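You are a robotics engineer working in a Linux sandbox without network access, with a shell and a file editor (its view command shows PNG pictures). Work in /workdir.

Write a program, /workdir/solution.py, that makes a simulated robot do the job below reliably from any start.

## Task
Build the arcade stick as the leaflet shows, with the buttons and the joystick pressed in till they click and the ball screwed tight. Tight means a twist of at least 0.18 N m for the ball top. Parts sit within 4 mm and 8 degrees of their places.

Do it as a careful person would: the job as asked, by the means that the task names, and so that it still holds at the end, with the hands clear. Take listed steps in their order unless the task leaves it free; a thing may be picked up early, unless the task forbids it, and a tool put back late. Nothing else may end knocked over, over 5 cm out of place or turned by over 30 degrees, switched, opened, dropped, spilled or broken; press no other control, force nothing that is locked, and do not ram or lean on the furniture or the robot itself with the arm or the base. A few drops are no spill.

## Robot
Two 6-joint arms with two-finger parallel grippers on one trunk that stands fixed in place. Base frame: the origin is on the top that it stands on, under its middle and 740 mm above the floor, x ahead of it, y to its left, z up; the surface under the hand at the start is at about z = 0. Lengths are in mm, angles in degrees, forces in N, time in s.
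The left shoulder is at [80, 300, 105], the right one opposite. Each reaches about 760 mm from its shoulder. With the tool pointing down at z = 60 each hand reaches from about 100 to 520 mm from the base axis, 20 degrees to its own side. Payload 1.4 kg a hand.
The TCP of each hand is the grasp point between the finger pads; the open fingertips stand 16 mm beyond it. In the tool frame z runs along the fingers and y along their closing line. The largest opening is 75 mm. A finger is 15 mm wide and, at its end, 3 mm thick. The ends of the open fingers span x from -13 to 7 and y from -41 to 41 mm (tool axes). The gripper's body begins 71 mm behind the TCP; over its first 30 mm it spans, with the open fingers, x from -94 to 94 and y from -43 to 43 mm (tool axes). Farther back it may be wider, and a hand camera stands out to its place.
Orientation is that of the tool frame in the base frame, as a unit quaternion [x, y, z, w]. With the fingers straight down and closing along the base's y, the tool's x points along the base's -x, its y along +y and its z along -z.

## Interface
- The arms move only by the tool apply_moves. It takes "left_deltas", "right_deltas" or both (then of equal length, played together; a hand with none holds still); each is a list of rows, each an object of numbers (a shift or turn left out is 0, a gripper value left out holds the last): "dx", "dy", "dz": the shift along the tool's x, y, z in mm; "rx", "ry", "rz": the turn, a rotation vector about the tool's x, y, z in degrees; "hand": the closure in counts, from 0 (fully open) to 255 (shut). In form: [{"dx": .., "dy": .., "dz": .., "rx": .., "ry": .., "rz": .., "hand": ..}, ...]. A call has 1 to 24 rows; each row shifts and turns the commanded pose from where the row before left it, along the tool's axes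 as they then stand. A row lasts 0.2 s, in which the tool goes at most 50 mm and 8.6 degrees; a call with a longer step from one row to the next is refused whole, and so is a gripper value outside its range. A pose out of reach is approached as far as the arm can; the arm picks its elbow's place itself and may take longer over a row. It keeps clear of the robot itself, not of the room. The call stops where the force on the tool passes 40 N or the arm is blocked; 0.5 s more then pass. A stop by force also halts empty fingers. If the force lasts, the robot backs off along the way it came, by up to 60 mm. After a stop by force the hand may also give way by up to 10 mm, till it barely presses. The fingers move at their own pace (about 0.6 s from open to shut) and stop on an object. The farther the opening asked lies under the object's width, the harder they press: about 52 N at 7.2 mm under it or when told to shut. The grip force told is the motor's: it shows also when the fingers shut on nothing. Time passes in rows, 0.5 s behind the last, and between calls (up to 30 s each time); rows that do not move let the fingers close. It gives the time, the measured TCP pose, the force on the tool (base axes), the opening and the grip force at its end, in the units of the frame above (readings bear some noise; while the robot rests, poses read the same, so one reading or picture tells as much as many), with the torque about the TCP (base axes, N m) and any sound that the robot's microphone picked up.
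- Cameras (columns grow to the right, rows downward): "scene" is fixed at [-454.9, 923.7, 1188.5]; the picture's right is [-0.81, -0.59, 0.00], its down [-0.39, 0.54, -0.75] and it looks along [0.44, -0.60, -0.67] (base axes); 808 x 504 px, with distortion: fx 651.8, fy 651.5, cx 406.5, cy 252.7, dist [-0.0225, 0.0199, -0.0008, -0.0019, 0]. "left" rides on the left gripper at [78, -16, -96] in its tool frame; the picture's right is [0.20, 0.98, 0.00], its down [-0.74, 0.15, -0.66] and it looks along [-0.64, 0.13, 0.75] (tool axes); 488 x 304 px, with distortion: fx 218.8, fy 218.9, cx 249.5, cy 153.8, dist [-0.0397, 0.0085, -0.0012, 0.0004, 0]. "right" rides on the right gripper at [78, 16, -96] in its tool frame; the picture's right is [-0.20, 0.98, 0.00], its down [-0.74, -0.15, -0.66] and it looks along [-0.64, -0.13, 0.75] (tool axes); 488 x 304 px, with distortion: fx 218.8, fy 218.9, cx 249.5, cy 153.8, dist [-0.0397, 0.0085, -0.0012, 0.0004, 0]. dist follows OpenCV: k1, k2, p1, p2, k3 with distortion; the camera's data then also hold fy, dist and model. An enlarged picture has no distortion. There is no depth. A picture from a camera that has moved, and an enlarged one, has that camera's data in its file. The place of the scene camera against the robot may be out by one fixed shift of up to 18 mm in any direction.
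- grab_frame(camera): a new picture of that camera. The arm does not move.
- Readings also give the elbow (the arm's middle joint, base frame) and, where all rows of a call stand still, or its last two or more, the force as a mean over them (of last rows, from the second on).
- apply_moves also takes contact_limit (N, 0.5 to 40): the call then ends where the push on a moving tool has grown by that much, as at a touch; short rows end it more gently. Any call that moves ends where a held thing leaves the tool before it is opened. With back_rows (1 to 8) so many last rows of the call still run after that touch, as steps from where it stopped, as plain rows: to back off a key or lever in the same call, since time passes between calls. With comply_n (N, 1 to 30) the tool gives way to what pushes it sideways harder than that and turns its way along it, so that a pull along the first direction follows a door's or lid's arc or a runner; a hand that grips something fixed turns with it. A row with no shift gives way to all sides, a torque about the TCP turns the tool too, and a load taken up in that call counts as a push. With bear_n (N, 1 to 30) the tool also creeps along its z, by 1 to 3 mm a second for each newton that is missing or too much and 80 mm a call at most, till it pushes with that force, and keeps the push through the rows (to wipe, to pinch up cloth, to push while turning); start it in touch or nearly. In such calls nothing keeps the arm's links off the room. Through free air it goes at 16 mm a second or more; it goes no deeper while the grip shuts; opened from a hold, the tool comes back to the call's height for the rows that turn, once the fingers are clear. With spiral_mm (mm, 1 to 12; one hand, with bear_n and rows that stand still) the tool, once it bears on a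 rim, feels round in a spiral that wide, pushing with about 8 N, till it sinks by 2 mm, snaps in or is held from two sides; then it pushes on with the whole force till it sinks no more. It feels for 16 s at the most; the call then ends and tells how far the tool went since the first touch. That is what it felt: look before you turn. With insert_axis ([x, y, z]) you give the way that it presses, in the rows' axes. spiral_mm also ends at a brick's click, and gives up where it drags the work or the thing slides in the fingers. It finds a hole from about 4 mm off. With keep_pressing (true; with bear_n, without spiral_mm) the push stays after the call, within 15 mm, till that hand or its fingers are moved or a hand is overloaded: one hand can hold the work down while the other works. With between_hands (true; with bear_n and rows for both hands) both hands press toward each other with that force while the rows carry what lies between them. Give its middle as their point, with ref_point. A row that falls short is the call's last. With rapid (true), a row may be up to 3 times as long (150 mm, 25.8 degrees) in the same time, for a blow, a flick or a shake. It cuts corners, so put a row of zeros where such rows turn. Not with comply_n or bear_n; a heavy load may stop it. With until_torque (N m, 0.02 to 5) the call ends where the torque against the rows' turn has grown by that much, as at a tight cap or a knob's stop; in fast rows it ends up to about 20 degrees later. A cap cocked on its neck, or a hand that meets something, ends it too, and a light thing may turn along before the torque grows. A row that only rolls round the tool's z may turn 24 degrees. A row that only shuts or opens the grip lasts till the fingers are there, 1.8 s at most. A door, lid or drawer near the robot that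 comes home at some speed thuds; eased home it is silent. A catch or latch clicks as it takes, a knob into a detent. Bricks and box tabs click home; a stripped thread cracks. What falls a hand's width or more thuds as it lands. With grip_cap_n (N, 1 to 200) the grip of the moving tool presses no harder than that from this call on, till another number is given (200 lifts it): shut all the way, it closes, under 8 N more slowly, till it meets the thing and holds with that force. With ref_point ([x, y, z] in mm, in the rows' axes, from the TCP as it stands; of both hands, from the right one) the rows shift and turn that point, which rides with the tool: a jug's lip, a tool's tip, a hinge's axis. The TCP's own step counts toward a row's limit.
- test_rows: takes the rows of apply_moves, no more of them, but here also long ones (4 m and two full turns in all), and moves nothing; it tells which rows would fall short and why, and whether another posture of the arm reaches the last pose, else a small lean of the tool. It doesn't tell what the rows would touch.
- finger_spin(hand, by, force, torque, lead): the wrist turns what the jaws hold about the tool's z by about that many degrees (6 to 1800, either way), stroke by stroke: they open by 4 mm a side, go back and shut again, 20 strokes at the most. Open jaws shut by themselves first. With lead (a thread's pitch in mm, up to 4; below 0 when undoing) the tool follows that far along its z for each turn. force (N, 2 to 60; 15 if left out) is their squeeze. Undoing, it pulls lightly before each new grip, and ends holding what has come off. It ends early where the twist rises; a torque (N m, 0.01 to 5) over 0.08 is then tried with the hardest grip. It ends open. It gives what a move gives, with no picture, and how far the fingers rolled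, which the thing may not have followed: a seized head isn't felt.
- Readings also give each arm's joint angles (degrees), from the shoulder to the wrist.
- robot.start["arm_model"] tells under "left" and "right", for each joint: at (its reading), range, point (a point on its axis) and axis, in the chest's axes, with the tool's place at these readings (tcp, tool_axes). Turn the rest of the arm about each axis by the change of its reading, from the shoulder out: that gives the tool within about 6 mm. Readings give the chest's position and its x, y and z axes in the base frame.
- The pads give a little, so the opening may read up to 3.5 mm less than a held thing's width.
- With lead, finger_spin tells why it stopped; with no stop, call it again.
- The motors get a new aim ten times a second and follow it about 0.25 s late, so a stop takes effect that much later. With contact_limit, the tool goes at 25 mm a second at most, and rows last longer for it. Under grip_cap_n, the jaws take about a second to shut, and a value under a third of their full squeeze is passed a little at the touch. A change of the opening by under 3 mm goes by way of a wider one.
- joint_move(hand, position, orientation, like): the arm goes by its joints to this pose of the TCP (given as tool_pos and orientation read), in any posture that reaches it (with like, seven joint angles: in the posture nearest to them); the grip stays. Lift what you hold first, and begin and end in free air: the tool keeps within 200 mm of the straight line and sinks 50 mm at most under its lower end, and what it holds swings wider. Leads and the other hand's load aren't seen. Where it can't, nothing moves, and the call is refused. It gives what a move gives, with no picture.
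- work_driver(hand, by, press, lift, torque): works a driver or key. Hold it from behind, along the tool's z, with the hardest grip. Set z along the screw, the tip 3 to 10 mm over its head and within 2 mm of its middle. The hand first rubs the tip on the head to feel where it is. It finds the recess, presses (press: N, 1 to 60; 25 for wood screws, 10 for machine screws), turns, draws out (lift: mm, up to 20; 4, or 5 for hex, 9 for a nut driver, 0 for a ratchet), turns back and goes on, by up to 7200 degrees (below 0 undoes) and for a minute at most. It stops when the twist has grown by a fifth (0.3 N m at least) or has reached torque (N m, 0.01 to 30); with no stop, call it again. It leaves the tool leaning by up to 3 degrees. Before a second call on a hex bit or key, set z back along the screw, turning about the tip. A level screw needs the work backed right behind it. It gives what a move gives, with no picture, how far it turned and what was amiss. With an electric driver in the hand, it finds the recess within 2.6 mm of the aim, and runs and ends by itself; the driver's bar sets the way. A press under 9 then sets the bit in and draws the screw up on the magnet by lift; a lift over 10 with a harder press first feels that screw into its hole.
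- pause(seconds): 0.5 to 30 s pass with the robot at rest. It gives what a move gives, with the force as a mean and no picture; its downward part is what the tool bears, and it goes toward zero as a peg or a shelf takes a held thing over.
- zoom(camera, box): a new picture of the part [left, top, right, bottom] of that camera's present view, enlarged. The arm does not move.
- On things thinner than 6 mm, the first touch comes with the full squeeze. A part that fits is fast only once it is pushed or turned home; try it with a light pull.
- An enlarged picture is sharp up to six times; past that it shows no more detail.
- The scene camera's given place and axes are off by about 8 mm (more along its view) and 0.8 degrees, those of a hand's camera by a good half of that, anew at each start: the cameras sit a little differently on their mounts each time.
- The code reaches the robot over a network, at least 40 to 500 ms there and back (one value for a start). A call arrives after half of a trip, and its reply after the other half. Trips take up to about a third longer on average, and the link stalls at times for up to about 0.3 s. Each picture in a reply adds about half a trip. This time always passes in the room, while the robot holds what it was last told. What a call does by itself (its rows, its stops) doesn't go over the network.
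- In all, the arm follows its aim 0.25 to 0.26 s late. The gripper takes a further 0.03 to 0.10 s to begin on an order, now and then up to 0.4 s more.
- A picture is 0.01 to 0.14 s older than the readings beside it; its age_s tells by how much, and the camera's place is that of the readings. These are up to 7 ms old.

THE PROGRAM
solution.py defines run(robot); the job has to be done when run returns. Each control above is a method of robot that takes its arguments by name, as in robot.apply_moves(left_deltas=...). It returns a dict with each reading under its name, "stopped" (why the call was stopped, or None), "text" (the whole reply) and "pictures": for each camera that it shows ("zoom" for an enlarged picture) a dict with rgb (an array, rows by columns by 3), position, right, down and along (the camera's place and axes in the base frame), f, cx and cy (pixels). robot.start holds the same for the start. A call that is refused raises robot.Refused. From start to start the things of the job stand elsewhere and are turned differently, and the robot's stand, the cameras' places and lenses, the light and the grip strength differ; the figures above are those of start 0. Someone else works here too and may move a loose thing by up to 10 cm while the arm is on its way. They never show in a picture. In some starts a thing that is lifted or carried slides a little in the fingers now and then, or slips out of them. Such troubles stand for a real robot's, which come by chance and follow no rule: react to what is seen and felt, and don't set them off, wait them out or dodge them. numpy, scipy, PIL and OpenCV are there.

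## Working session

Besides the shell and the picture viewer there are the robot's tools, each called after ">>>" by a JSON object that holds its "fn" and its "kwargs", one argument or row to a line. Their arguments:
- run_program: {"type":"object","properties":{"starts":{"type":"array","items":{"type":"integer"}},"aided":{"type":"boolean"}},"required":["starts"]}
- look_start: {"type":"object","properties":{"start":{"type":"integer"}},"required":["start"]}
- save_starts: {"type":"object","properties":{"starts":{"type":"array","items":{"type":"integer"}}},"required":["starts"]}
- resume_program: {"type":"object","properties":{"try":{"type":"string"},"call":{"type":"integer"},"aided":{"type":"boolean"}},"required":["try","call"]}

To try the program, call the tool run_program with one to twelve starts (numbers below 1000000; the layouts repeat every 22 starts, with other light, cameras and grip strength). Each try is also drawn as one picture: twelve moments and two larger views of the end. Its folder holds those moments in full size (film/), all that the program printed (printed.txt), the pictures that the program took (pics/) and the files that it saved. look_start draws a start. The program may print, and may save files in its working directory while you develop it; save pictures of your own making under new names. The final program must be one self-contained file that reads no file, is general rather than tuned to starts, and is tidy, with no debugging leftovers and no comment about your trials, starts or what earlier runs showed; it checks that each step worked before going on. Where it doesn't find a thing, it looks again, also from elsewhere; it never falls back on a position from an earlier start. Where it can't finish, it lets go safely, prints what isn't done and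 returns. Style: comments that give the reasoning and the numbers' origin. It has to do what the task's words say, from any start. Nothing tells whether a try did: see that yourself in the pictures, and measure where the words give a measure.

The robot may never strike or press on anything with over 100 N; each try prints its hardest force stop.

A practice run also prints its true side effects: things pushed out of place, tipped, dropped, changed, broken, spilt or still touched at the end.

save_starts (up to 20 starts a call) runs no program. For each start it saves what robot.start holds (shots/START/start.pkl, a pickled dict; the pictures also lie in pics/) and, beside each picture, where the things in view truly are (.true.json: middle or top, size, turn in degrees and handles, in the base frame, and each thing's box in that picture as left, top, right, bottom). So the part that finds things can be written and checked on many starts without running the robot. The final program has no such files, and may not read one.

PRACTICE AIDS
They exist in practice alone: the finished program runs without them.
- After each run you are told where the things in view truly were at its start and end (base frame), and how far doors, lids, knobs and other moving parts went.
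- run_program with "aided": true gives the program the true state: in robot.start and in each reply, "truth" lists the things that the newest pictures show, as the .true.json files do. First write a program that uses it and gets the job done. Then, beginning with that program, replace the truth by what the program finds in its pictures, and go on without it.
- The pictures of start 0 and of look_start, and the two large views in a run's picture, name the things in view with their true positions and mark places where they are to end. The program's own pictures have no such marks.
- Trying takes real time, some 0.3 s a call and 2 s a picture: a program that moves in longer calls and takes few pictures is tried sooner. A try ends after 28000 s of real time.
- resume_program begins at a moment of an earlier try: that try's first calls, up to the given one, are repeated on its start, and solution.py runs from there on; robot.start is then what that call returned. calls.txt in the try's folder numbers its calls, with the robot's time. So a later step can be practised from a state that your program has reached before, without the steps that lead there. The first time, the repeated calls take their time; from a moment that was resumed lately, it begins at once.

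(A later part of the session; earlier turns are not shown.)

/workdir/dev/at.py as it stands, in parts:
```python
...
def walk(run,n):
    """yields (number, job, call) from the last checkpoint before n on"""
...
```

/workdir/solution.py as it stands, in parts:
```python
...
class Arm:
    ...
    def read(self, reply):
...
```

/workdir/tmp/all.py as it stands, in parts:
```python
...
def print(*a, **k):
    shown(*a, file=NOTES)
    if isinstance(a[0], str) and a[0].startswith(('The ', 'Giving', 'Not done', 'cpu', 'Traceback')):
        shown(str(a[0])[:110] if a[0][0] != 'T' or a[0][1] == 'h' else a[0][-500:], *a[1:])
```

```bash
cd /workdir && cat > tmp/lint.py <<'E'
import ast,re,sys,builtins
src=open('/workdir/solution.py').read(); tree=ast.parse(src)
# unused locals
for fn in ast.walk(tree):
    if isinstance(fn,(ast.FunctionDef,)):
        st={};ld=set()
        for n in ast.walk(fn):
            if isinstance(n,ast.Name):
                if isinstance(n.ctx,ast.Store): st.setdefault(n.id,n.lineno)
                else: ld.add(n.id)
        for k,l in st.items():
            if k not in ld and k!='_': print('unused local',fn.name,k,l)
        for a in fn.args.args:
            if a.arg not in ld and a.arg!='self': print('unused arg',fn.name,a.arg,fn.lineno)
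names=[n.id for n in ast.walk(tree) if isinstance(n,ast.Name) and isinstance(n.ctx,ast.Load)]+[n.attr for n in ast.walk(tree) if isinstance(n,ast.Attribute) and isinstance(n.ctx,ast.Load)]
names=set(names)
for n in ast.walk(tree):
    if isinstance(n,(ast.FunctionDef,ast.ClassDef)) and n.name not in names and not n.name.startswith('__'): print('unused def',n.name,n.lineno)
    if isinstance(n,ast.Attribute) and isinstance(n.ctx,ast.Store) and n.attr not in names: print('unused attr',n.attr,n.lineno)
for n in tree.body:
    if isinstance(n,ast.Assign):
        for t in ast.walk(n):
            if isinstance(t,ast.Name) and isinstance(t.ctx,ast.Store) and t.id not in names: print('unused global',t.id,t.lineno)
# undefined
defined=set(dir(builtins))
for n in ast.walk(tree):
    if isinstance(n,ast.Name) and isinstance(n.ctx,ast.Store): defined.add(n.id)
    if isinstance(n,(ast.FunctionDef,ast.ClassDef)): defined.add(n.name)
    if isinstance(n,ast.arg): defined.add(n.arg)
    if isinstance(n,ast.alias): defined.add((n.asname or n.name).split('.')[0])
    if isinstance(n,ast.ExceptHandler) and n.name: defined.add(n.name)
for n in ast.walk(tree):
    if isinstance(n,ast.Name) and n.id not in defined: print('undefined',n.id,n.lineno)
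for i,l in enumerate(src.splitlines(),1):
    if len(l)>120: print('long',i,len(l))
E
python3 tmp/lint.py; sed -n 620,1250p solution.py
```

```text
unused local search gain 2017
long 763 123
long 943 126
long 1155 121
long 1158 121
long 1531 128
long 1655 122
long 1849 122
long 2136 122
long 2324 124
        normals, weights = normals[side], np.ones(count)
        pixels = view.pixels(carry(frame, points))
        if piece.wall:
            # On the far side the wall shows, so the dark begins lower and less sharply.
            far = ((view.pixels(carry(frame, points - piece.wall * UP)) - pixels) * normals).sum(1) < 0
            points[far, 2] -= piece.wall
            weights[far] = 0.25
        keep = view.shows(carry(frame, points), mask)
        for other, (_, other_corners, other_normals) in zip(pieces, hulls):
            above = other.faces is None and other.points[:, 2].min() > piece.points[:, 2].max() + 0.5
            if other is not piece and (other.solid and piece.faces is None or above):
                keep &= ((pixels @ other_normals.T) - (other_corners * other_normals).sum(1)).max(1) > 0.7
        found.append(np.column_stack([points, normals, np.tile(piece.tint, (count, 1)), weights,
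                                      np.full(count, piece.either)])[keep])
    found = np.vstack(found + [np.zeros((0, 10))])
    return found[:, :3], found[:, 3:5], found[:, 5:8], found[:, 8], found[:, 9]


def find_edges(view, pixels, normals, tints, either, reach):
    """How far along each normal the nearest strong edge lies, and how strong it is."""
    offsets = np.arange(-reach - 1, reach + 1.01, 0.5)
    profiles = sample(view.image, pixels[:, None] + normals[:, None] * offsets[:, None])
    steps = profiles[:, :-2] - profiles[:, 2:]
    slopes = np.einsum("nkc,nc->nk", steps, tints) + either[:, None] * np.abs(steps.mean(2))
    before, middle, after = slopes[:, :-2], slopes[:, 1:-1], slopes[:, 2:]
    scores = middle * (middle >= before) * (middle >= after) * np.exp(-0.5 * (offsets[2:-2] / reach) ** 2)
    best = np.arange(len(pixels)), scores.argmax(1)
    bow = np.minimum(before[best] - 2 * middle[best] + after[best], -1e-9)
    between = np.clip(0.5 * (before[best] - after[best]) / bow, -0.5, 0.5)
    return offsets[2:-2][best[1]] + 0.5 * between, np.where(scores[best] > 0, middle[best], 0)


def fit(view, frame, pieces, spread, reach, pivot=None, mask=None):
    """Moves a model from `frame` till its outlines lie on the picture's edges.

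    `spread` tells how far it may be off (three shifts, three turns, in the axes of the
    pose `pivot`), `reach` how many pixels to search at first.  The result's support is
    the share of the outline that found an edge.
    """
    pivot = frame if pivot is None else pivot
    mask = view.cover() if mask is None else mask
    local = inverse(pivot) @ frame
    # The seventh unknown is how much blur and gamma thicken all shapes, in pixels.
    prior = np.diag(1 / np.r_[spread, 0.15] ** 2)
    state = np.zeros(7)
    while True:
        frame = pivot @ twist(state) @ local
        points, normals, tints, weights, either = trace(view, frame, pieces, mask)
        if len(points) < 8:
            return Fit(frame, prior[:6, :6], 0.0, 0)
        pixels = view.pixels(carry(frame, points))
        offsets, strength = find_edges(view, pixels, normals, tints, either, reach)
        edges = pixels + normals * offsets[:, None]
        strong = strength > 0.012   # about three times the grain of a picture
        for _ in range(4):
            nudges = np.vstack([np.zeros(6), np.diag([0.05] * 3 + [2e-4] * 3)])
            moved = view.pixels(carry(pivot @ twist(state[:6] + nudges) @ local, points))
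            gaps = ((edges - moved) * normals).sum(-1) - state[6]
            slopes = np.column_stack([(gaps[0] - gaps[1:]).T / nudges.sum(0), np.ones(len(points))])
            # Neighbouring points err together, so each counts as good to half a pixel only.
            trust = weights * strong / (0.25 + (gaps[0] * 2.5 / reach) ** 2)
            information = slopes.T @ (slopes * trust[:, None]) + prior
            state = state + np.linalg.solve(information, slopes.T @ (trust * gaps[0]) - prior @ state)
        if reach <= 2:
            good = strong & (np.abs(gaps[0]) < 0.9)
            return Fit(pivot @ twist(state) @ local, inverse(inverse(information)[:6, :6]),
                       weights[good].sum() / weights.sum(), int(good.sum()))
        reach = max(2.0, reach * 0.6)


# ---------------------------------------------------------------- the parts and the case

# The plastics' colours against white (RGB), and their hues in degrees.
COLOURS = {"red": (0.76, 0.22, 0.19), "orange": (0.95, 0.50, 0.17), "yellow": (0.87, 0.71, 0.14),
           "green": (0.22, 0.55, 0.29), "blue": (0.21, 0.39, 0.79), "purple": (0.44, 0.27, 0.67)}
HUES = {"red": 3, "orange": 25, "yellow": 47, "green": 132, "blue": 221, "purple": 265}

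# Sizes as measured in enlarged pictures of the parts.
CASE_HEIGHT, CASE_HALF = 52.0, np.array([140.0, 88.0])
FLANGE_AT = 22.0        # a button's flange rests on the plate this far above its foot
PLATE_AT = 27.5         # likewise the joystick's mounting plate
PLATE_TOP, SHOULDER_AT, SHAFT_TOP = 29.0, 62.0, 73.0
STAND_HEIGHT = 14.0     # the washer lies on a loose wooden block
STAND = block((-18, 18), (-12, 12), (0, STAND_HEIGHT))
SLEEVE_HEIGHT = 31.0
BALL_RADIUS, BALL_MIDDLE = 17.5, 14.5


@dataclass(eq=False)
class Kind:
    """A kind of part.

    `pieces` model its outline; `radius` and `height` bound it.  The fingers close on
    `width`, at `grip` above the foot, and their tips reach `below` lower than that.
    `fallen` lists how else it can come to rest: the tilt of its axis and its middle's height.
    """
    name: str
    colour: str
    pieces: list
    radius: float
    height: float
    width: float
    grip: float
    below: float
    fallen: tuple = ()


def chroma(colour):
    """The direction in RGB in which a colour differs from every grey, so shadows don't show."""
    rgb = np.array(COLOURS[colour])
    return unit(rgb - rgb.mean()) * 0.7


def button(colour, body):
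    tint = chroma(colour)
    pieces = [Piece(np.vstack([ring(body - 1.5), drum(body, 1.8, FLANGE_AT)]), tint),
              Piece(np.vstack([drum(body + 1.95, FLANGE_AT, 24.8), ring(body + 1.1, 25.7)]), tint),
              Piece(np.vstack([drum(body - 2.75, 25, 28), ring(body - 3.8, 29.2), ring(5, 29.8)]), tint)]
    # On its side it rests on the foot's rim and on the wider flange, which lifts the top by 5 degrees.
    return Kind(colour + " button", colour, pieces, body + 2, 30.0, 2 * body + 3.9, 23.5, 9.0,
                ((85 * DEGREE, body + 1.3), (np.pi, 15.0)))


def ball_points():
    heights = BALL_RADIUS * np.sin(np.linspace(-np.arcsin(BALL_MIDDLE / BALL_RADIUS), 1.5, 22))
    return np.vstack([ring(np.sqrt(BALL_RADIUS ** 2 - z * z), BALL_MIDDLE + z) for z in heights])


def joystick_pieces():
    """Mounting plate, body, shaft, threaded stud, and the dark switch on each side of the body."""
    pieces = [Piece(block((-27, 27), (-27, 27), (PLATE_AT, PLATE_TOP)), GREY, False, either=1),
              Piece(block((-22.25, 22.25), (-22.25, 22.25), (0, PLATE_AT)), None, False),
              Piece(drum(4.5, PLATE_TOP, SHOULDER_AT), GREY, either=1),
              Piece(np.vstack([drum(3, SHOULDER_AT, SHAFT_TOP - 1), ring(2, SHAFT_TOP)]), GREY, either=1)]
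    for side in turn(np.arange(4)[:, None] * np.pi / 2 * UP):
        pieces.append(Piece(block((22.3,), (-12, 12), (5.5, 17.5)) @ side.T, DARK, False, faces=side[:, 0]))
    return pieces


def sleeve_pieces():
    """In the shade its side mirrors the room and shows no colour, but the rim and bore of an end stand out."""
    pieces = [Piece(drum(8, 0, SLEEVE_HEIGHT), chroma("red"))]
    for z, side in ((0, -UP), (SLEEVE_HEIGHT, UP)):
        pieces += [Piece(ring(radius, z), sign * chroma("red"), False, faces=side) for radius, sign in ((8, 1), (4.9, -1))]
    return pieces


BUTTONS = {colour: button(colour, 11.8 if colour in ("orange", "purple") else 14.8) for colour in COLOURS}
BUTTON_KINDS = list(BUTTONS.values())
JOYSTICK = Kind("joystick", None, joystick_pieces(), 38.0, SHAFT_TOP, 9.0, 50.0, 12.0)
WASHER = Kind("dust washer", None, [Piece(drum(20, 0, 2), DARK)], 20.0, 2.0, 40.0, 1.0, 6.0)
SLEEVE = Kind("shaft sleeve", "red", sleeve_pieces(), 8.0, SLEEVE_HEIGHT, 16.0, 23.0, 9.0, ((np.pi / 2, 8.0),))
BALL = Kind("ball top", "red", [Piece(ball_points(), chroma("red"))],
            BALL_RADIUS, 32.0, 2 * BALL_RADIUS, BALL_MIDDLE, 9.0)
KINDS = BUTTON_KINDS + [JOYSTICK, WASHER, SLEEVE, BALL]

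# The leaflet's steps 2 to 8: which part goes where, with its foot in the case's frame.
# On the way there, so far above that place, it meets its hole or the stud (`entry`), the fit
# gets close (`rim`), and the hand has to stop (`stop`).
Seat = namedtuple("Seat", "kind place entry rim stop")
BUTTON_SEATS = [Seat(BUTTONS[colour], (x, y, -FLANGE_AT), FLANGE_AT, FLANGE_AT, 13.5) for colour, x, y in (
    ("orange", 26, 60), ("purple", 68, 60),
    ("red", -16, -4), ("yellow", 26, 8), ("green", 68, 8), ("blue", 110, -4),
    ("green", -16, -48), ("blue", 26, -36), ("red", 68, -36), ("yellow", 110, -48))]
STICK_SEAT = Seat(JOYSTICK, (-89, -10, -PLATE_AT), PLATE_AT, PLATE_AT, 2.0)


def seat_on_shaft(kind, foot, rim, stop):
    return Seat(kind, (*STICK_SEAT.place[:2], foot - PLATE_AT), SHAFT_TOP - foot, rim - foot, stop - foot)


# The washer falls the last 10 mm, since the fingertips reach below it.
WASHER_SEAT = seat_on_shaft(WASHER, PLATE_TOP, SHOULDER_AT, PLATE_TOP + 10)
SLEEVE_SEAT = seat_on_shaft(SLEEVE, PLATE_TOP + WASHER.height, SHOULDER_AT, PLATE_TOP + 7)
BALL_SEAT = seat_on_shaft(BALL, SHOULDER_AT, SHAFT_TOP, SHOULDER_AT + 2)
SNAP_SEATS = BUTTON_SEATS + [STICK_SEAT]
SEATS = SNAP_SEATS + [WASHER_SEAT, SLEEVE_SEAT, BALL_SEAT]


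def placed(pieces, frame):
    return [piece._replace(points=carry(frame, piece.points)) for piece in pieces]


def glossy(kind):
    """The pieces for measuring a part that is known to be there: a rim may mirror the room and show no colour."""
    return [piece._replace(either=0.25) if kind.colour else piece for piece in kind.pieces]


def middle_of(kind, frame):
    return place_of(frame) + frame[..., :3, 2] * kind.height / 2


def resting(kind, middle, yaw=0.0, tilt=0.0):
    return pose(turn(yaw * UP) @ turn([0, tilt, 0]), middle) @ shift(z=-kind.height / 2)


def hole_piece(seat):
    if seat is STICK_SEAT:
        outline = block((-22.55, 22.55), (-22.55, 22.55), (0,))
    else:
        outline = ring(seat.kind.radius - 1.75)
    return Piece(outline + (*seat.place[:2], 0), DARK, False, 3.0)


def label_pieces():
    """The dark strip on the case with its four coloured patches."""
    pieces = [Piece(block((-131, -1), (47, 77.2), (0,)), DARK, False)]
    for x, colour in ((-105.6, "red"), (-78.2, "yellow"), (-50.9, "green"), (-23.6, "blue")):
        corners = block((-9.9, 9.9), (-10.5, 10.5), (0,))
        corners[:, 0] += 0.495 * corners[:, 1]
        pieces.append(Piece(corners + (x, 62.1, 0), unit(np.array(COLOURS[colour])) * 0.6, False))
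    return pieces


def seated_pieces(seat):
    """What shows of a part in its seat, in the part's frame."""
    if seat in BUTTON_SEATS:
        return seat.kind.pieces[1:]
    return [piece._replace(solid=piece.solid and seat is not WASHER_SEAT)
            for piece in seat.kind.pieces if piece.faces is None]


def case_pieces(filled, done):
    """What shows on top of the case when the first `filled` seats hold their parts.

    A part that is not among the first `done` may still stand high, so it only counts for what it hides.
    """
    pieces = label_pieces() + [hole_piece(seat) for seat in SNAP_SEATS[filled:]]
    for number, seat in enumerate(SEATS[:filled]):
        pieces += [piece if number < done else piece._replace(tint=None)
                   for piece in placed(seated_pieces(seat), shift(*seat.place))]
    return pieces


def case_body(case):
    """Points all over the case, since some of it may lie behind a camera."""
    return carry(case, block(*np.outer(CASE_HALF, np.linspace(-1, 1, 11)), (-CASE_HEIGHT, 0)))


# The leaflet is a loose board that leans back behind the case.  Its frame lies in the board, at
# the middle of its lower edge, with z up the slope; these are its two dark pictures (y and z).
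LEAFLET_LEAN, LEAFLET_HALF, LEAFLET_HEIGHT = 30 * DEGREE, 211.0, 310.0
LEAFLET_PICTURES = ([(-46.5, 85), (-155.5, 85), (-155.5, 17), (-46.5, 17)],
                    [(141, 92), (42.5, 73), (42.5, 58.5), (58.5, 17.5), (159.5, 37.5), (159.5, 52.5)])


def leaning(x, y=0.0, yaw=0.0):
    return upright(x, y, 0, yaw) @ pose(turn([0, LEAFLET_LEAN, 0]), np.zeros(3))


# ---------------------------------------------------------------- finding things in a picture

def grid_around(centre, half, cell):
    steps = np.arange(-half, half + cell / 2, cell)
    return np.stack(np.meshgrid(centre[0] + steps, centre[1] + steps, indexing="ij"), -1)


def from_above(view, grid, z, mask):
    """The picture laid on a level plane, and where it shows that plane."""
    points = np.dstack([grid, np.full(grid.shape[:2], z)])
    return sample(view.image, view.pixels(points)), view.shows(points, mask)


def peaks(scores, count, apart):
    """The places of the highest scores, no two closer than `apart` cells."""
    scores = scores.copy()
    for _ in range(count):
        i, j = np.unravel_index(scores.argmax(), scores.shape)
        yield i, j
        scores[max(0, i - apart):i + apart + 1, max(0, j - apart):j + apart + 1] = -np.inf


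def case_pattern(filled, yaw, cell):
    """Where the case's top is dark (channel 0) and coloured (channel 1), seen from above."""
    half = int(170 / cell)
    pattern = np.zeros((2, 2 * half + 1, 2 * half + 1), np.float32)

    def paint(points, dark, coloured):
        corners = cv2.convexHull(((carry(upright(0, 0, 0, yaw), points)[:, 1::-1] / cell + half) * 16).astype(np.int32))
        for layer, value in zip(pattern, (dark, coloured)):
            cv2.fillConvexPoly(layer, corners, value, shift=4)

    paint(case_body(np.eye(4)) * 0.95, -0.6, -0.6)
    strip, *patches = label_pieces()
    paint(strip.points, 0.3, 0.3)
    for patch in patches:
        paint(patch.points, 0, 1.5)
    for number, seat in enumerate(SNAP_SEATS):
        paint(hole_piece(seat).points, float(number >= filled), float(number < filled and seat is not STICK_SEAT))
    return np.dstack(pattern)


def find_case(view, filled, done, mask, heights=(0.0,)):
    """The case's pose as this picture alone tells it, or None.

    Before the calibration the camera's height is in doubt, so several are tried.
    """
    cell, yaws, guesses = 5.0, np.arange(60) * 6 * DEGREE, []
    grid = grid_around(view.eye[:2] + 150 * unit(view.camera[:2, 2]), 330, cell)
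    patterns = [case_pattern(filled, yaw, cell) for yaw in yaws]
    for z in CASE_HEIGHT + np.array(heights):
        image, seen = from_above(view, grid, z, mask)
        value = image.max(2)
        ground = cv2.morphologyEx(value, cv2.MORPH_CLOSE, np.ones((13, 13), np.uint8))
< truncated lines 315-355 >
...een = np.zeros((2,) + inside.shape[:2])
        for view, mask in zip(views, masks):
            dark, light = (sample(view.image.min(2), view.pixels(each)) for each in (inside, outside))
            weights = view.shows(inside, mask) * view.sharpness(inside) ** 2
            contrast += weights * np.clip(1 - dark / (light + 0.01), -0.4, 0.4)
            seen += weights
        scores = (contrast / (seen + 0.1)).mean(1)
        best = options[scores.argmax()]
    return leaning(*best) if scores.max() > 0.15 else None


def calibrate(arms, sightings, fingers):
    """Fits the arms' errors, their cameras' mounts and the case's pose to what was seen.

    `sightings` and `fingers` are pairs of a view and a fit in it, of the case and of the
    fingers.  Returns the case's pose and how badly each sighting agrees (1 is usual).
    """
    def whiten(found, floor):
        return np.linalg.cholesky(inverse(inverse(found.information) + np.diag(np.square(floor)))).T

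    groups = []
    for arm in arms:
        mine = [(view, found) for view, found in sightings if view.arm is arm]
        tips = [(view, found) for view, found in fingers if view.arm is arm]
        groups.append(dict(
            arm=arm, q=np.array([view.q for view, _ in mine]), way=np.array([view.way for view, _ in mine]),
            camera_in_case=np.array([inverse(found.pose) @ view.camera for view, found in mine]),
            # What this model of the arm cannot explain: about 0.6 mm and 0.15 degrees.
            weights=np.array([whiten(found, [0.6] * 3 + [0.15 * DEGREE] * 3) for _, found in mine]),
            tips=[(inverse(view.camera) @ found.pose, whiten(found, [0.1] * 3 + [0.3 * DEGREE] * 3))
                  for view, found in tips]))
    first = sightings[0][1].pose
    mount_spread = np.array([4, 4, 9] + [0.6 * DEGREE] * 3)

    def unpack(state):
        case = upright(first[0, 3] + state[0], first[1, 3] + state[1], CASE_HEIGHT, yaw_of(first) + state[2] * DEGREE)
        return case, [(USUAL_ERRORS + own[:3] * ERROR_SPREAD, arm.given_mount @ twist(own[3] * mount_spread),
                       shift(*arm.base) @ twist(USUAL_FOOT + own[4] * FOOT_SPREAD) @ shift(*-arm.base))
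                      for arm, own in zip(arms, state[3:].reshape(-1, 5, 6))]

    def misses(state):
        case, models = unpack(state)
        of_case, of_fingers = [], []
        for group, (errors, mount, foot) in zip(groups, models):
            of_fingers += [weight @ untwist(mount @ tool) for tool, weight in group["tips"]]
            if len(group["q"]):
                tools = foot @ group["arm"].nominal(group["q"] + group["arm"].bend(group["q"], group["way"], errors))
                miss = untwist(inverse(tools) @ case @ group["camera_in_case"] @ inverse(mount))
                of_case += list(np.einsum("nij,nj->ni", group["weights"], miss))
        return np.array(of_case), np.ravel(of_fingers)

    def residuals(state):
        of_case, of_fingers = misses(state)
        # Damping large misses keeps one false sighting from spoiling the rest.
        of_case = of_case / (1 + (length(of_case)[:, None] / 6) ** 2) ** 0.35
        return np.r_[of_case.ravel(), of_fingers, state[3:]]

    state = least_squares(residuals, np.zeros(3 + 30 * len(arms)), max_nfev=40, ftol=1e-4).x
    case, models = unpack(state)
    for arm, model in zip(arms, models):
        arm.errors, arm.mount, arm.foot = model
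    views = [view for arm in arms for view, _ in sightings if view.arm is arm]
    return case, dict(zip(views, length(misses(state)[0]) / np.sqrt(6)))


def colour_mask(view, colour):
    """The pixels that clearly have this colour, and next to them the faint ones of rims and shaded sides."""
    hue, saturation, value = cv2.split(cv2.cvtColor(view.image, cv2.COLOR_RGB2HSV))
    # Red, orange and yellow lie 22 degrees apart; the others have more room.
    off = np.abs(wrap(hue - HUES[colour], 360)) - (10 if HUES[colour] < 60 else 20)
    clear = (off < 0) & (saturation > 0.4) & (saturation * value > 0.09)
    own = np.ptp(COLOURS[colour]) / max(COLOURS[colour])
    faint = (off < 5) & (saturation > 0.22 * own) & (saturation * value > 0.025)
    return faint & cv2.dilate(clear.astype(np.uint8), np.ones((11, 11), np.uint8))


def silhouette(view, frame, pieces):
    mask = np.zeros(view.size[::-1], np.uint8)
    for piece in pieces:
        corners = np.clip(view.hull(carry(frame, piece.points))[1], -9999, 9999)
        cv2.fillConvexPoly(mask, (corners * 8).round().astype(np.int32), 1, shift=3)
    return mask


def colour_share(view, kind, frame, pieces):
    shape = silhouette(view, frame, pieces) & (1 - view.cover())
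    return np.count_nonzero(shape & colour_mask(view, kind.colour)) / max(np.count_nonzero(shape), 1)


def shown_share(view, frame, pieces, mask):
    points = carry(frame, np.vstack([piece.points for piece in pieces]))
    return view.shows(points, mask).mean()


def refit(view, kind, frame, mask, off=8.0):
    """Fits a resting part that may be so far off.

    Its height and tilt are kept, since what it rests on tells them better than a picture does.
    """
    middle = middle_of(kind, frame)
    turning = 8 * DEGREE if kind is JOYSTICK or abs(frame[2, 2]) < 0.9 else 1e-4
    found = fit(view, frame, kind.pieces, [off, off, 1.5, 0.5 * DEGREE, 0.5 * DEGREE, turning],
                max(2.0, 0.9 * off * view.sharpness(middle)), shift(*middle), mask)
    ray = middle_of(kind, found.pose) - view.eye
    spot = view.eye + ray * (middle[2] - view.eye[2]) / ray[2]
    return found._replace(pose=upright(*spot, yaw_of(found.pose @ inverse(frame))) @ shift(*-middle) @ frame)


def sight_load(view, kind, held, off):
    """Fits the part between the fingers.  They centre it, but it can slide and swing between the pads."""
    pivot = view.tool @ shift(z=16 - kind.below)
    spread = np.array([2, 0.5, 2, 1 * DEGREE, 3 * DEGREE, 2 * DEGREE if kind is JOYSTICK else 1e-4])
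    swings = np.array([-15, 0, 15]) * DEGREE
    if kind is BALL:
        swings, spread[3:] = (0,), 1e-4   # its outline tells nothing of its tilt

    def attempt(step):
        guess = pivot @ twist(step) @ inverse(pivot) @ view.tool @ held
        return fit(view, guess, glossy(kind), spread, off * view.sharpness(place_of(pivot)), pivot)

    found = attempt(np.zeros(6))
    if found.support < 0.75:
        slid = max(map(attempt, block((-5, 0, 5), (0,), (-3, 3, 9), (0,), swings, (0,))), key=lambda each: each.support)
        # Of so many attempts, one fits a little better by chance.
        return slid if slid.support > found.support + 0.15 else found
    return found


def explain_blob(view, blob, centre, kinds, tumbled, floor, mask):
    """Which of these parts, resting how, a patch of colour is: (kind, pose) or None."""
    def overlap(kind, frame):
        shape = silhouette(view, frame, kind.pieces) & (1 - mask)
        return np.count_nonzero(shape & blob) / max(np.count_nonzero(shape | blob), 1)

    def judge(kind, guess):
        found = refit(view, kind, guess, mask)
        share = overlap(kind, found.pose)
        good = share > 0.78 and found.support > 0.6 or share > 0.62 and found.support > 0.75
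        good &= shown_share(view, found.pose, kind.pieces, mask) > 0.7
        return good * (2.4 * share + 0.6 * found.support), kind, found.pose

    options = [judge(kind, resting(kind, view.on_plane(centre, floor + kind.height / 2)[0])) for kind in kinds]
    if max(option[0] for option in options) < 2.8:
        for kind in tumbled.intersection(kinds):
            for tilt, height in kind.fallen:
                middle = view.on_plane(centre, floor + height)[0]
                guesses = [resting(kind, middle, yaw, tilt) for yaw in np.arange(12 if tilt < 3 else 1) * 30 * DEGREE]
                shares = np.array([overlap(kind, guess) for guess in guesses])
                # Parts mostly stand, so a fallen one has to fit clearly better.
                options += [(score - 0.1, *rest) for score, *rest in
                            (judge(kind, guesses[i]) for i in np.argsort(-shares)[:3] if shares[i] > 0.6)]
    score, kind, frame = max(options, key=lambda option: option[0])
    return (kind, frame) if score > 0 else None


def find_coloured(view, wanted, tumbled, floor, mask):
    """The coloured parts that rest at this height, as (kind, pose); the `tumbled` kinds may have fallen over."""
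    found = []
    for colour in COLOURS:
        kinds = [kind for kind in KINDS if kind in wanted and kind.colour == colour]
        if not kinds:
            continue
        count, labels, stats, centres = cv2.connectedComponentsWithStats(colour_mask(view, colour) & (1 - mask))
        for label in range(1, count):
            scale = view.focal[0] / max(view.depth(view.on_plane(centres[label], floor + 16)[0]), 1)
            # In square mm: from the sleeve seen end on to a button that the picture's corner stretches.
            if scale > 0.4 and 150 < stats[label, cv2.CC_STAT_AREA] / scale ** 2 < 4000:
                blob = cv2.morphologyEx((labels == label).astype(np.uint8), cv2.MORPH_CLOSE, np.ones((5, 5), np.uint8))
                found.append(explain_blob(view, blob, centres[label], kinds, tumbled, floor, mask))
    return [each for each in found if each]


def find_outline(view, outlines, z, mask):
    """Where on a level plane edges run along one of these closed outlines: (place, its number).

    Only the edges' directions count, not which side is lighter: their angles are doubled.
    """
    cell, half = 2.5, 18
    grid = grid_around(view.eye[:2] + 150 * unit(view.camera[:2, 2]), 300, cell)
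    image, seen = from_above(view, grid, z, mask)
    slope = np.einsum("kij,k->ij", np.gradient(image.mean(2)), [1, 1j])
    field = seen * slope ** 2 / (np.abs(slope) ** 2 + 0.008 ** 2)
    field = np.pad(np.dstack([field.real, field.imag]).astype(np.float32), ((half, half), (half, half), (0, 0)))
    scores = []
    for outline in outlines:
        points = outline[:, 0] + 1j * outline[:, 1]
        sides = np.roll(points, -1) - points
        marks = points[:, None] + sides[:, None] * np.linspace(0.1, 0.9, 240 // len(points))
        pattern = np.zeros((2 * half + 1,) * 2, complex)
        cells = tuple((axis / cell).round().astype(int) + half for axis in (marks.real, marks.imag))
        np.add.at(pattern, cells, -(sides / np.abs(sides))[:, None] ** 2 / marks.size)
        scores.append(cv2.matchTemplate(field, np.dstack([pattern.real, pattern.imag]).astype(np.float32), cv2.TM_CCORR))
    scores = np.array(scores)
    # A lone corner scores a half.
    return [(grid[i, j], scores[:, i, j].argmax()) for i, j in peaks(scores.max(0), 3, 8) if scores[:, i, j].max() > 0.5]


def surface(view, frame, points, mask):
    """The colours at these points of a part, where they show."""
    points = carry(frame, points)
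    return sample(view.image, view.pixels(points))[view.shows(points, mask)]


def is_joystick(view, found, mask):
    """Its plate mirrors the room, unevenly but without colour; the few points behind the shaft are left out."""
    plate = surface(view, found.pose, np.vstack([ring(14, PLATE_TOP), ring(22, PLATE_TOP)]), mask)
    if found.support < 0.72 or found.count < 40 or len(plate) < 70:
        return False
    return np.percentile(plate.mean(1), 15) > 0.2 and np.median(np.ptp(plate, axis=1)) < 0.12 * max(plate.mean(), 1)


def is_washer(view, found, mask):
    """It is a black ring on a lighter ground."""
    face, ground = (surface(view, found.pose, ring(radius, 2), mask) for radius in (13, 25))
    if found.support < 0.8 or len(face) < 36 or len(ground) < 24:
        return False
    return np.percentile(face.max(1), 90) < min(0.45, 0.7 * np.median(ground.max(1)))


def find_joysticks(view, floor, mask):
    yaws = np.arange(12) * 7.5 * DEGREE
    squares = [carry(upright(0, 0, 0, yaw), ring(27 * np.sqrt(2), 0, 8)[1::2]) for yaw in yaws]
    fits = [refit(view, JOYSTICK, upright(*spot, floor, yaws[number]), mask, 4)
            for spot, number in find_outline(view, squares, floor + PLATE_TOP, mask)]
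    return [(JOYSTICK, found.pose) for found in fits if is_joystick(view, found, mask)]


def find_washers(view, floors, mask):
    """The washer's apparent size tells on which of these heights it lies."""
    washers = []
    for spot, _ in find_outline(view, [ring(20)], np.mean(floors) + 2, mask):
        guess = upright(*spot, np.mean(floors))
        free = fit(view, guess, WASHER.pieces, [15, 15, 15, 0.5 * DEGREE, 0.5 * DEGREE, 1e-4], 4, mask=mask).pose
        floor = min(floors, key=lambda z: abs(z - free[2, 3]))
        found = refit(view, WASHER, upright(*view.on_plane(view.pixels(place_of(free)), floor)[0]), mask, 2)
        if abs(free[2, 3] - floor) < 15 and is_washer(view, found, mask):
            washers.append((WASHER, found.pose))
    return washers


STAND_YAWS = np.arange(24) * 7.5 * DEGREE


def stand_hints(view, washer, mask):
    """For each of STAND_YAWS, how well the wood that shows under the washer fits a stand turned that way."""
    red, _, blue = np.moveaxis(view.image, -1, 0)
    # Wood has half as much blue as red; the table and the shadows on it are grey.
    wood = np.clip(((red - blue) / (red + 0.05) - 0.2) / 0.15, -1, 1)
    wood *= (1 - mask) & (1 - silhouette(view, washer, WASHER.pieces))
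    shapes = [silhouette(view, upright(*washer[:2, 3], 0, yaw), [Piece(STAND, None)]) for yaw in STAND_YAWS]
    return np.array([wood[shape > 0].sum() for shape in shapes])


# ---------------------------------------------------------------- keeping clear of things

FAR = 2000.0
# A box, grown sideways by `radius` so that it serves as a drum too; `into` leads into its frame.
Solid = namedtuple("Solid", "into half radius")


def solid(frame, xs, ys, zs, radius=0.0):
    bounds = np.array([xs, ys, zs], float)
    return Solid(inverse(frame @ shift(*bounds.mean(1))), np.ptp(bounds, axis=1) / 2, radius)


def post(frame, radius, low, high):
    return solid(frame, (0, 0), (0, 0), (low, high), radius)


def rod(start, end, radius):
    rotation = Rotation.align_vectors([unit(np.subtract(end, start))], [UP])[0].as_matrix()
    return post(pose(rotation, start), radius, -radius, length(np.subtract(end, start)) + radius)


def distance(body, points):
    x, y, z = np.moveaxis(np.abs(points @ body.into[:3, :3].T + body.into[:3, 3]) - body.half, -1, 0)
    side = np.hypot(np.maximum(x, 0), np.maximum(y, 0)) + np.minimum(np.maximum(x, y), 0) - body.radius
    return np.hypot(np.maximum(side, 0), np.maximum(z, 0)) + np.minimum(np.maximum(side, z), 0)


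def gap(spheres, solids):
    """The least distance between each stack of spheres (x, y, z, radius) and any solid, up to 60."""
    least = np.full(spheres.shape[:-2], 60.0)
    if spheres.size:
        low, high = spheres[..., :3].reshape(-1, 3).min(0), spheres[..., :3].reshape(-1, 3).max(0)
        for body in solids:
            if distance(body, (low + high) / 2) < length(high - low) / 2 + 100:
```

```bash
cd /workdir && for l in 763 943 1155 1158 1531 1655 1849 2136 2324; do sed -n "${l}p" solution.py; done; sed -n 1990,2030p solution.py; grep -n "gain" src/i_scout.py
```

```text
        pieces += [Piece(ring(radius, z), sign * chroma("red"), False, faces=side) for radius, sign in ((8, 1), (4.9, -1))]
    starts = [shift(*view.camera[:3, :3] @ step) @ view.tool for step in block((-6, 0, 6), (-6, 0, 6), np.arange(-28, 29, 7))]
        scores.append(cv2.matchTemplate(field, np.dstack([pattern.real, pattern.imag]).astype(np.float32), cv2.TM_CCORR))
    return [(grid[i, j], scores[:, i, j].argmax()) for i, j in peaks(scores.max(0), 3, 8) if scores[:, i, j].max() > 0.5]
                shown &= (points[:, 2] >= CASE_HEIGHT) | (np.abs(carry(inverse(self.case), point)[..., :2]) > CASE_HALF).any(-1)
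        """How far grips on the washer are from closing across its stand.  From 26 degrees on they would take it along."""
        solids = self.bench.solids(arm, max(place_of(arm.tool), place_of(arm.tool_for(goal)), key=lambda place: place[0]))
        """Looks closely at a part: the part, its pose as seen from here and the grip on it; None if it isn't as known."""
        shares = [colour_share(view, kind, home @ shift(z=rise), seated_pieces(seat)) for rise in (1, 6, 12) if kind.colour]

    def survey(self):
        """Takes in what shows from here, and looks closely at all doubtful parts."""
        bench, view = self.bench, self.look()
        bench.take_in(view)
        if not bench.case_known:
            raise Setback("the case is not where it was")
        mask = self.cover(view)
        for part in list(bench.loose):
            doubtful = part.sharpness < SURE and view.sharpness(part.middle) > 0.45
            if part in bench.loose and doubtful and view.shows(part.middle[None], mask)[0]:
                part.sharpness += 0.1   # so a part that shows badly is not looked at for ever
                bench.take_in(self.look(part.middle))

    def search(self, satisfied, looks):
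        """Looks round, each time from where most is to be gained, till `satisfied` tells so."""
        bench = self.bench
        for _ in range(looks):
            if satisfied():
                break
            choices = []
            for arm in self.calibrated:
                q = self.viewpoints(arm)
                # A look costs about as much time as turning a joint by 2 rad, a change of arms as much again.
                effort = 2 + np.abs(q - arm.q).max(1) + 2 * (arm is not self.arm)
                gains = bench.gains(arm, q) / effort
                choices.append((gains.max(), arm, q[gains.argmax()]))
            gain, arm, q = max(choices, key=lambda choice: choice[0])
            bench.unnoticed *= 1 - bench.chances(arm, q[None])[0]
            self.use(arm)
            self.travel(q, FULL_OPENING)
            self.survey()
        return satisfied()


# ---------------------------------------------------------------- the job

TIP = np.array([0.0, 0.0, 16.0])    # between the fingertips, in the tool's frame
FIRM, GRIP, WASHER_GRIP, TURNING_GRIP = 200, 200, 30, 15   # caps on the grip; 200 lifts the cap
# The ball has to bear 0.18 N m.  The reading has up to 0.1 of the wrist's own friction in it,
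# and as much again is margin.
155:    def find_case_again(self):
162:        raise Setback("the case was not found again")
180:        """Looks round, each time from where most is to be gained, till `satisfied` tells so."""
188:                # A look costs about as much time as turning a joint by 2 rad, a change of arms as much again.
190:                gains = bench.gains(arm, q) / effort
191:                choices.append((gains.max(), arm, q[gains.argmax()]))
192:            gain, arm, q = max(choices, key=lambda choice: choice[0])
193:            self.note("search", arm.side, round(gain, 2), len(bench.loose))  # dev
```

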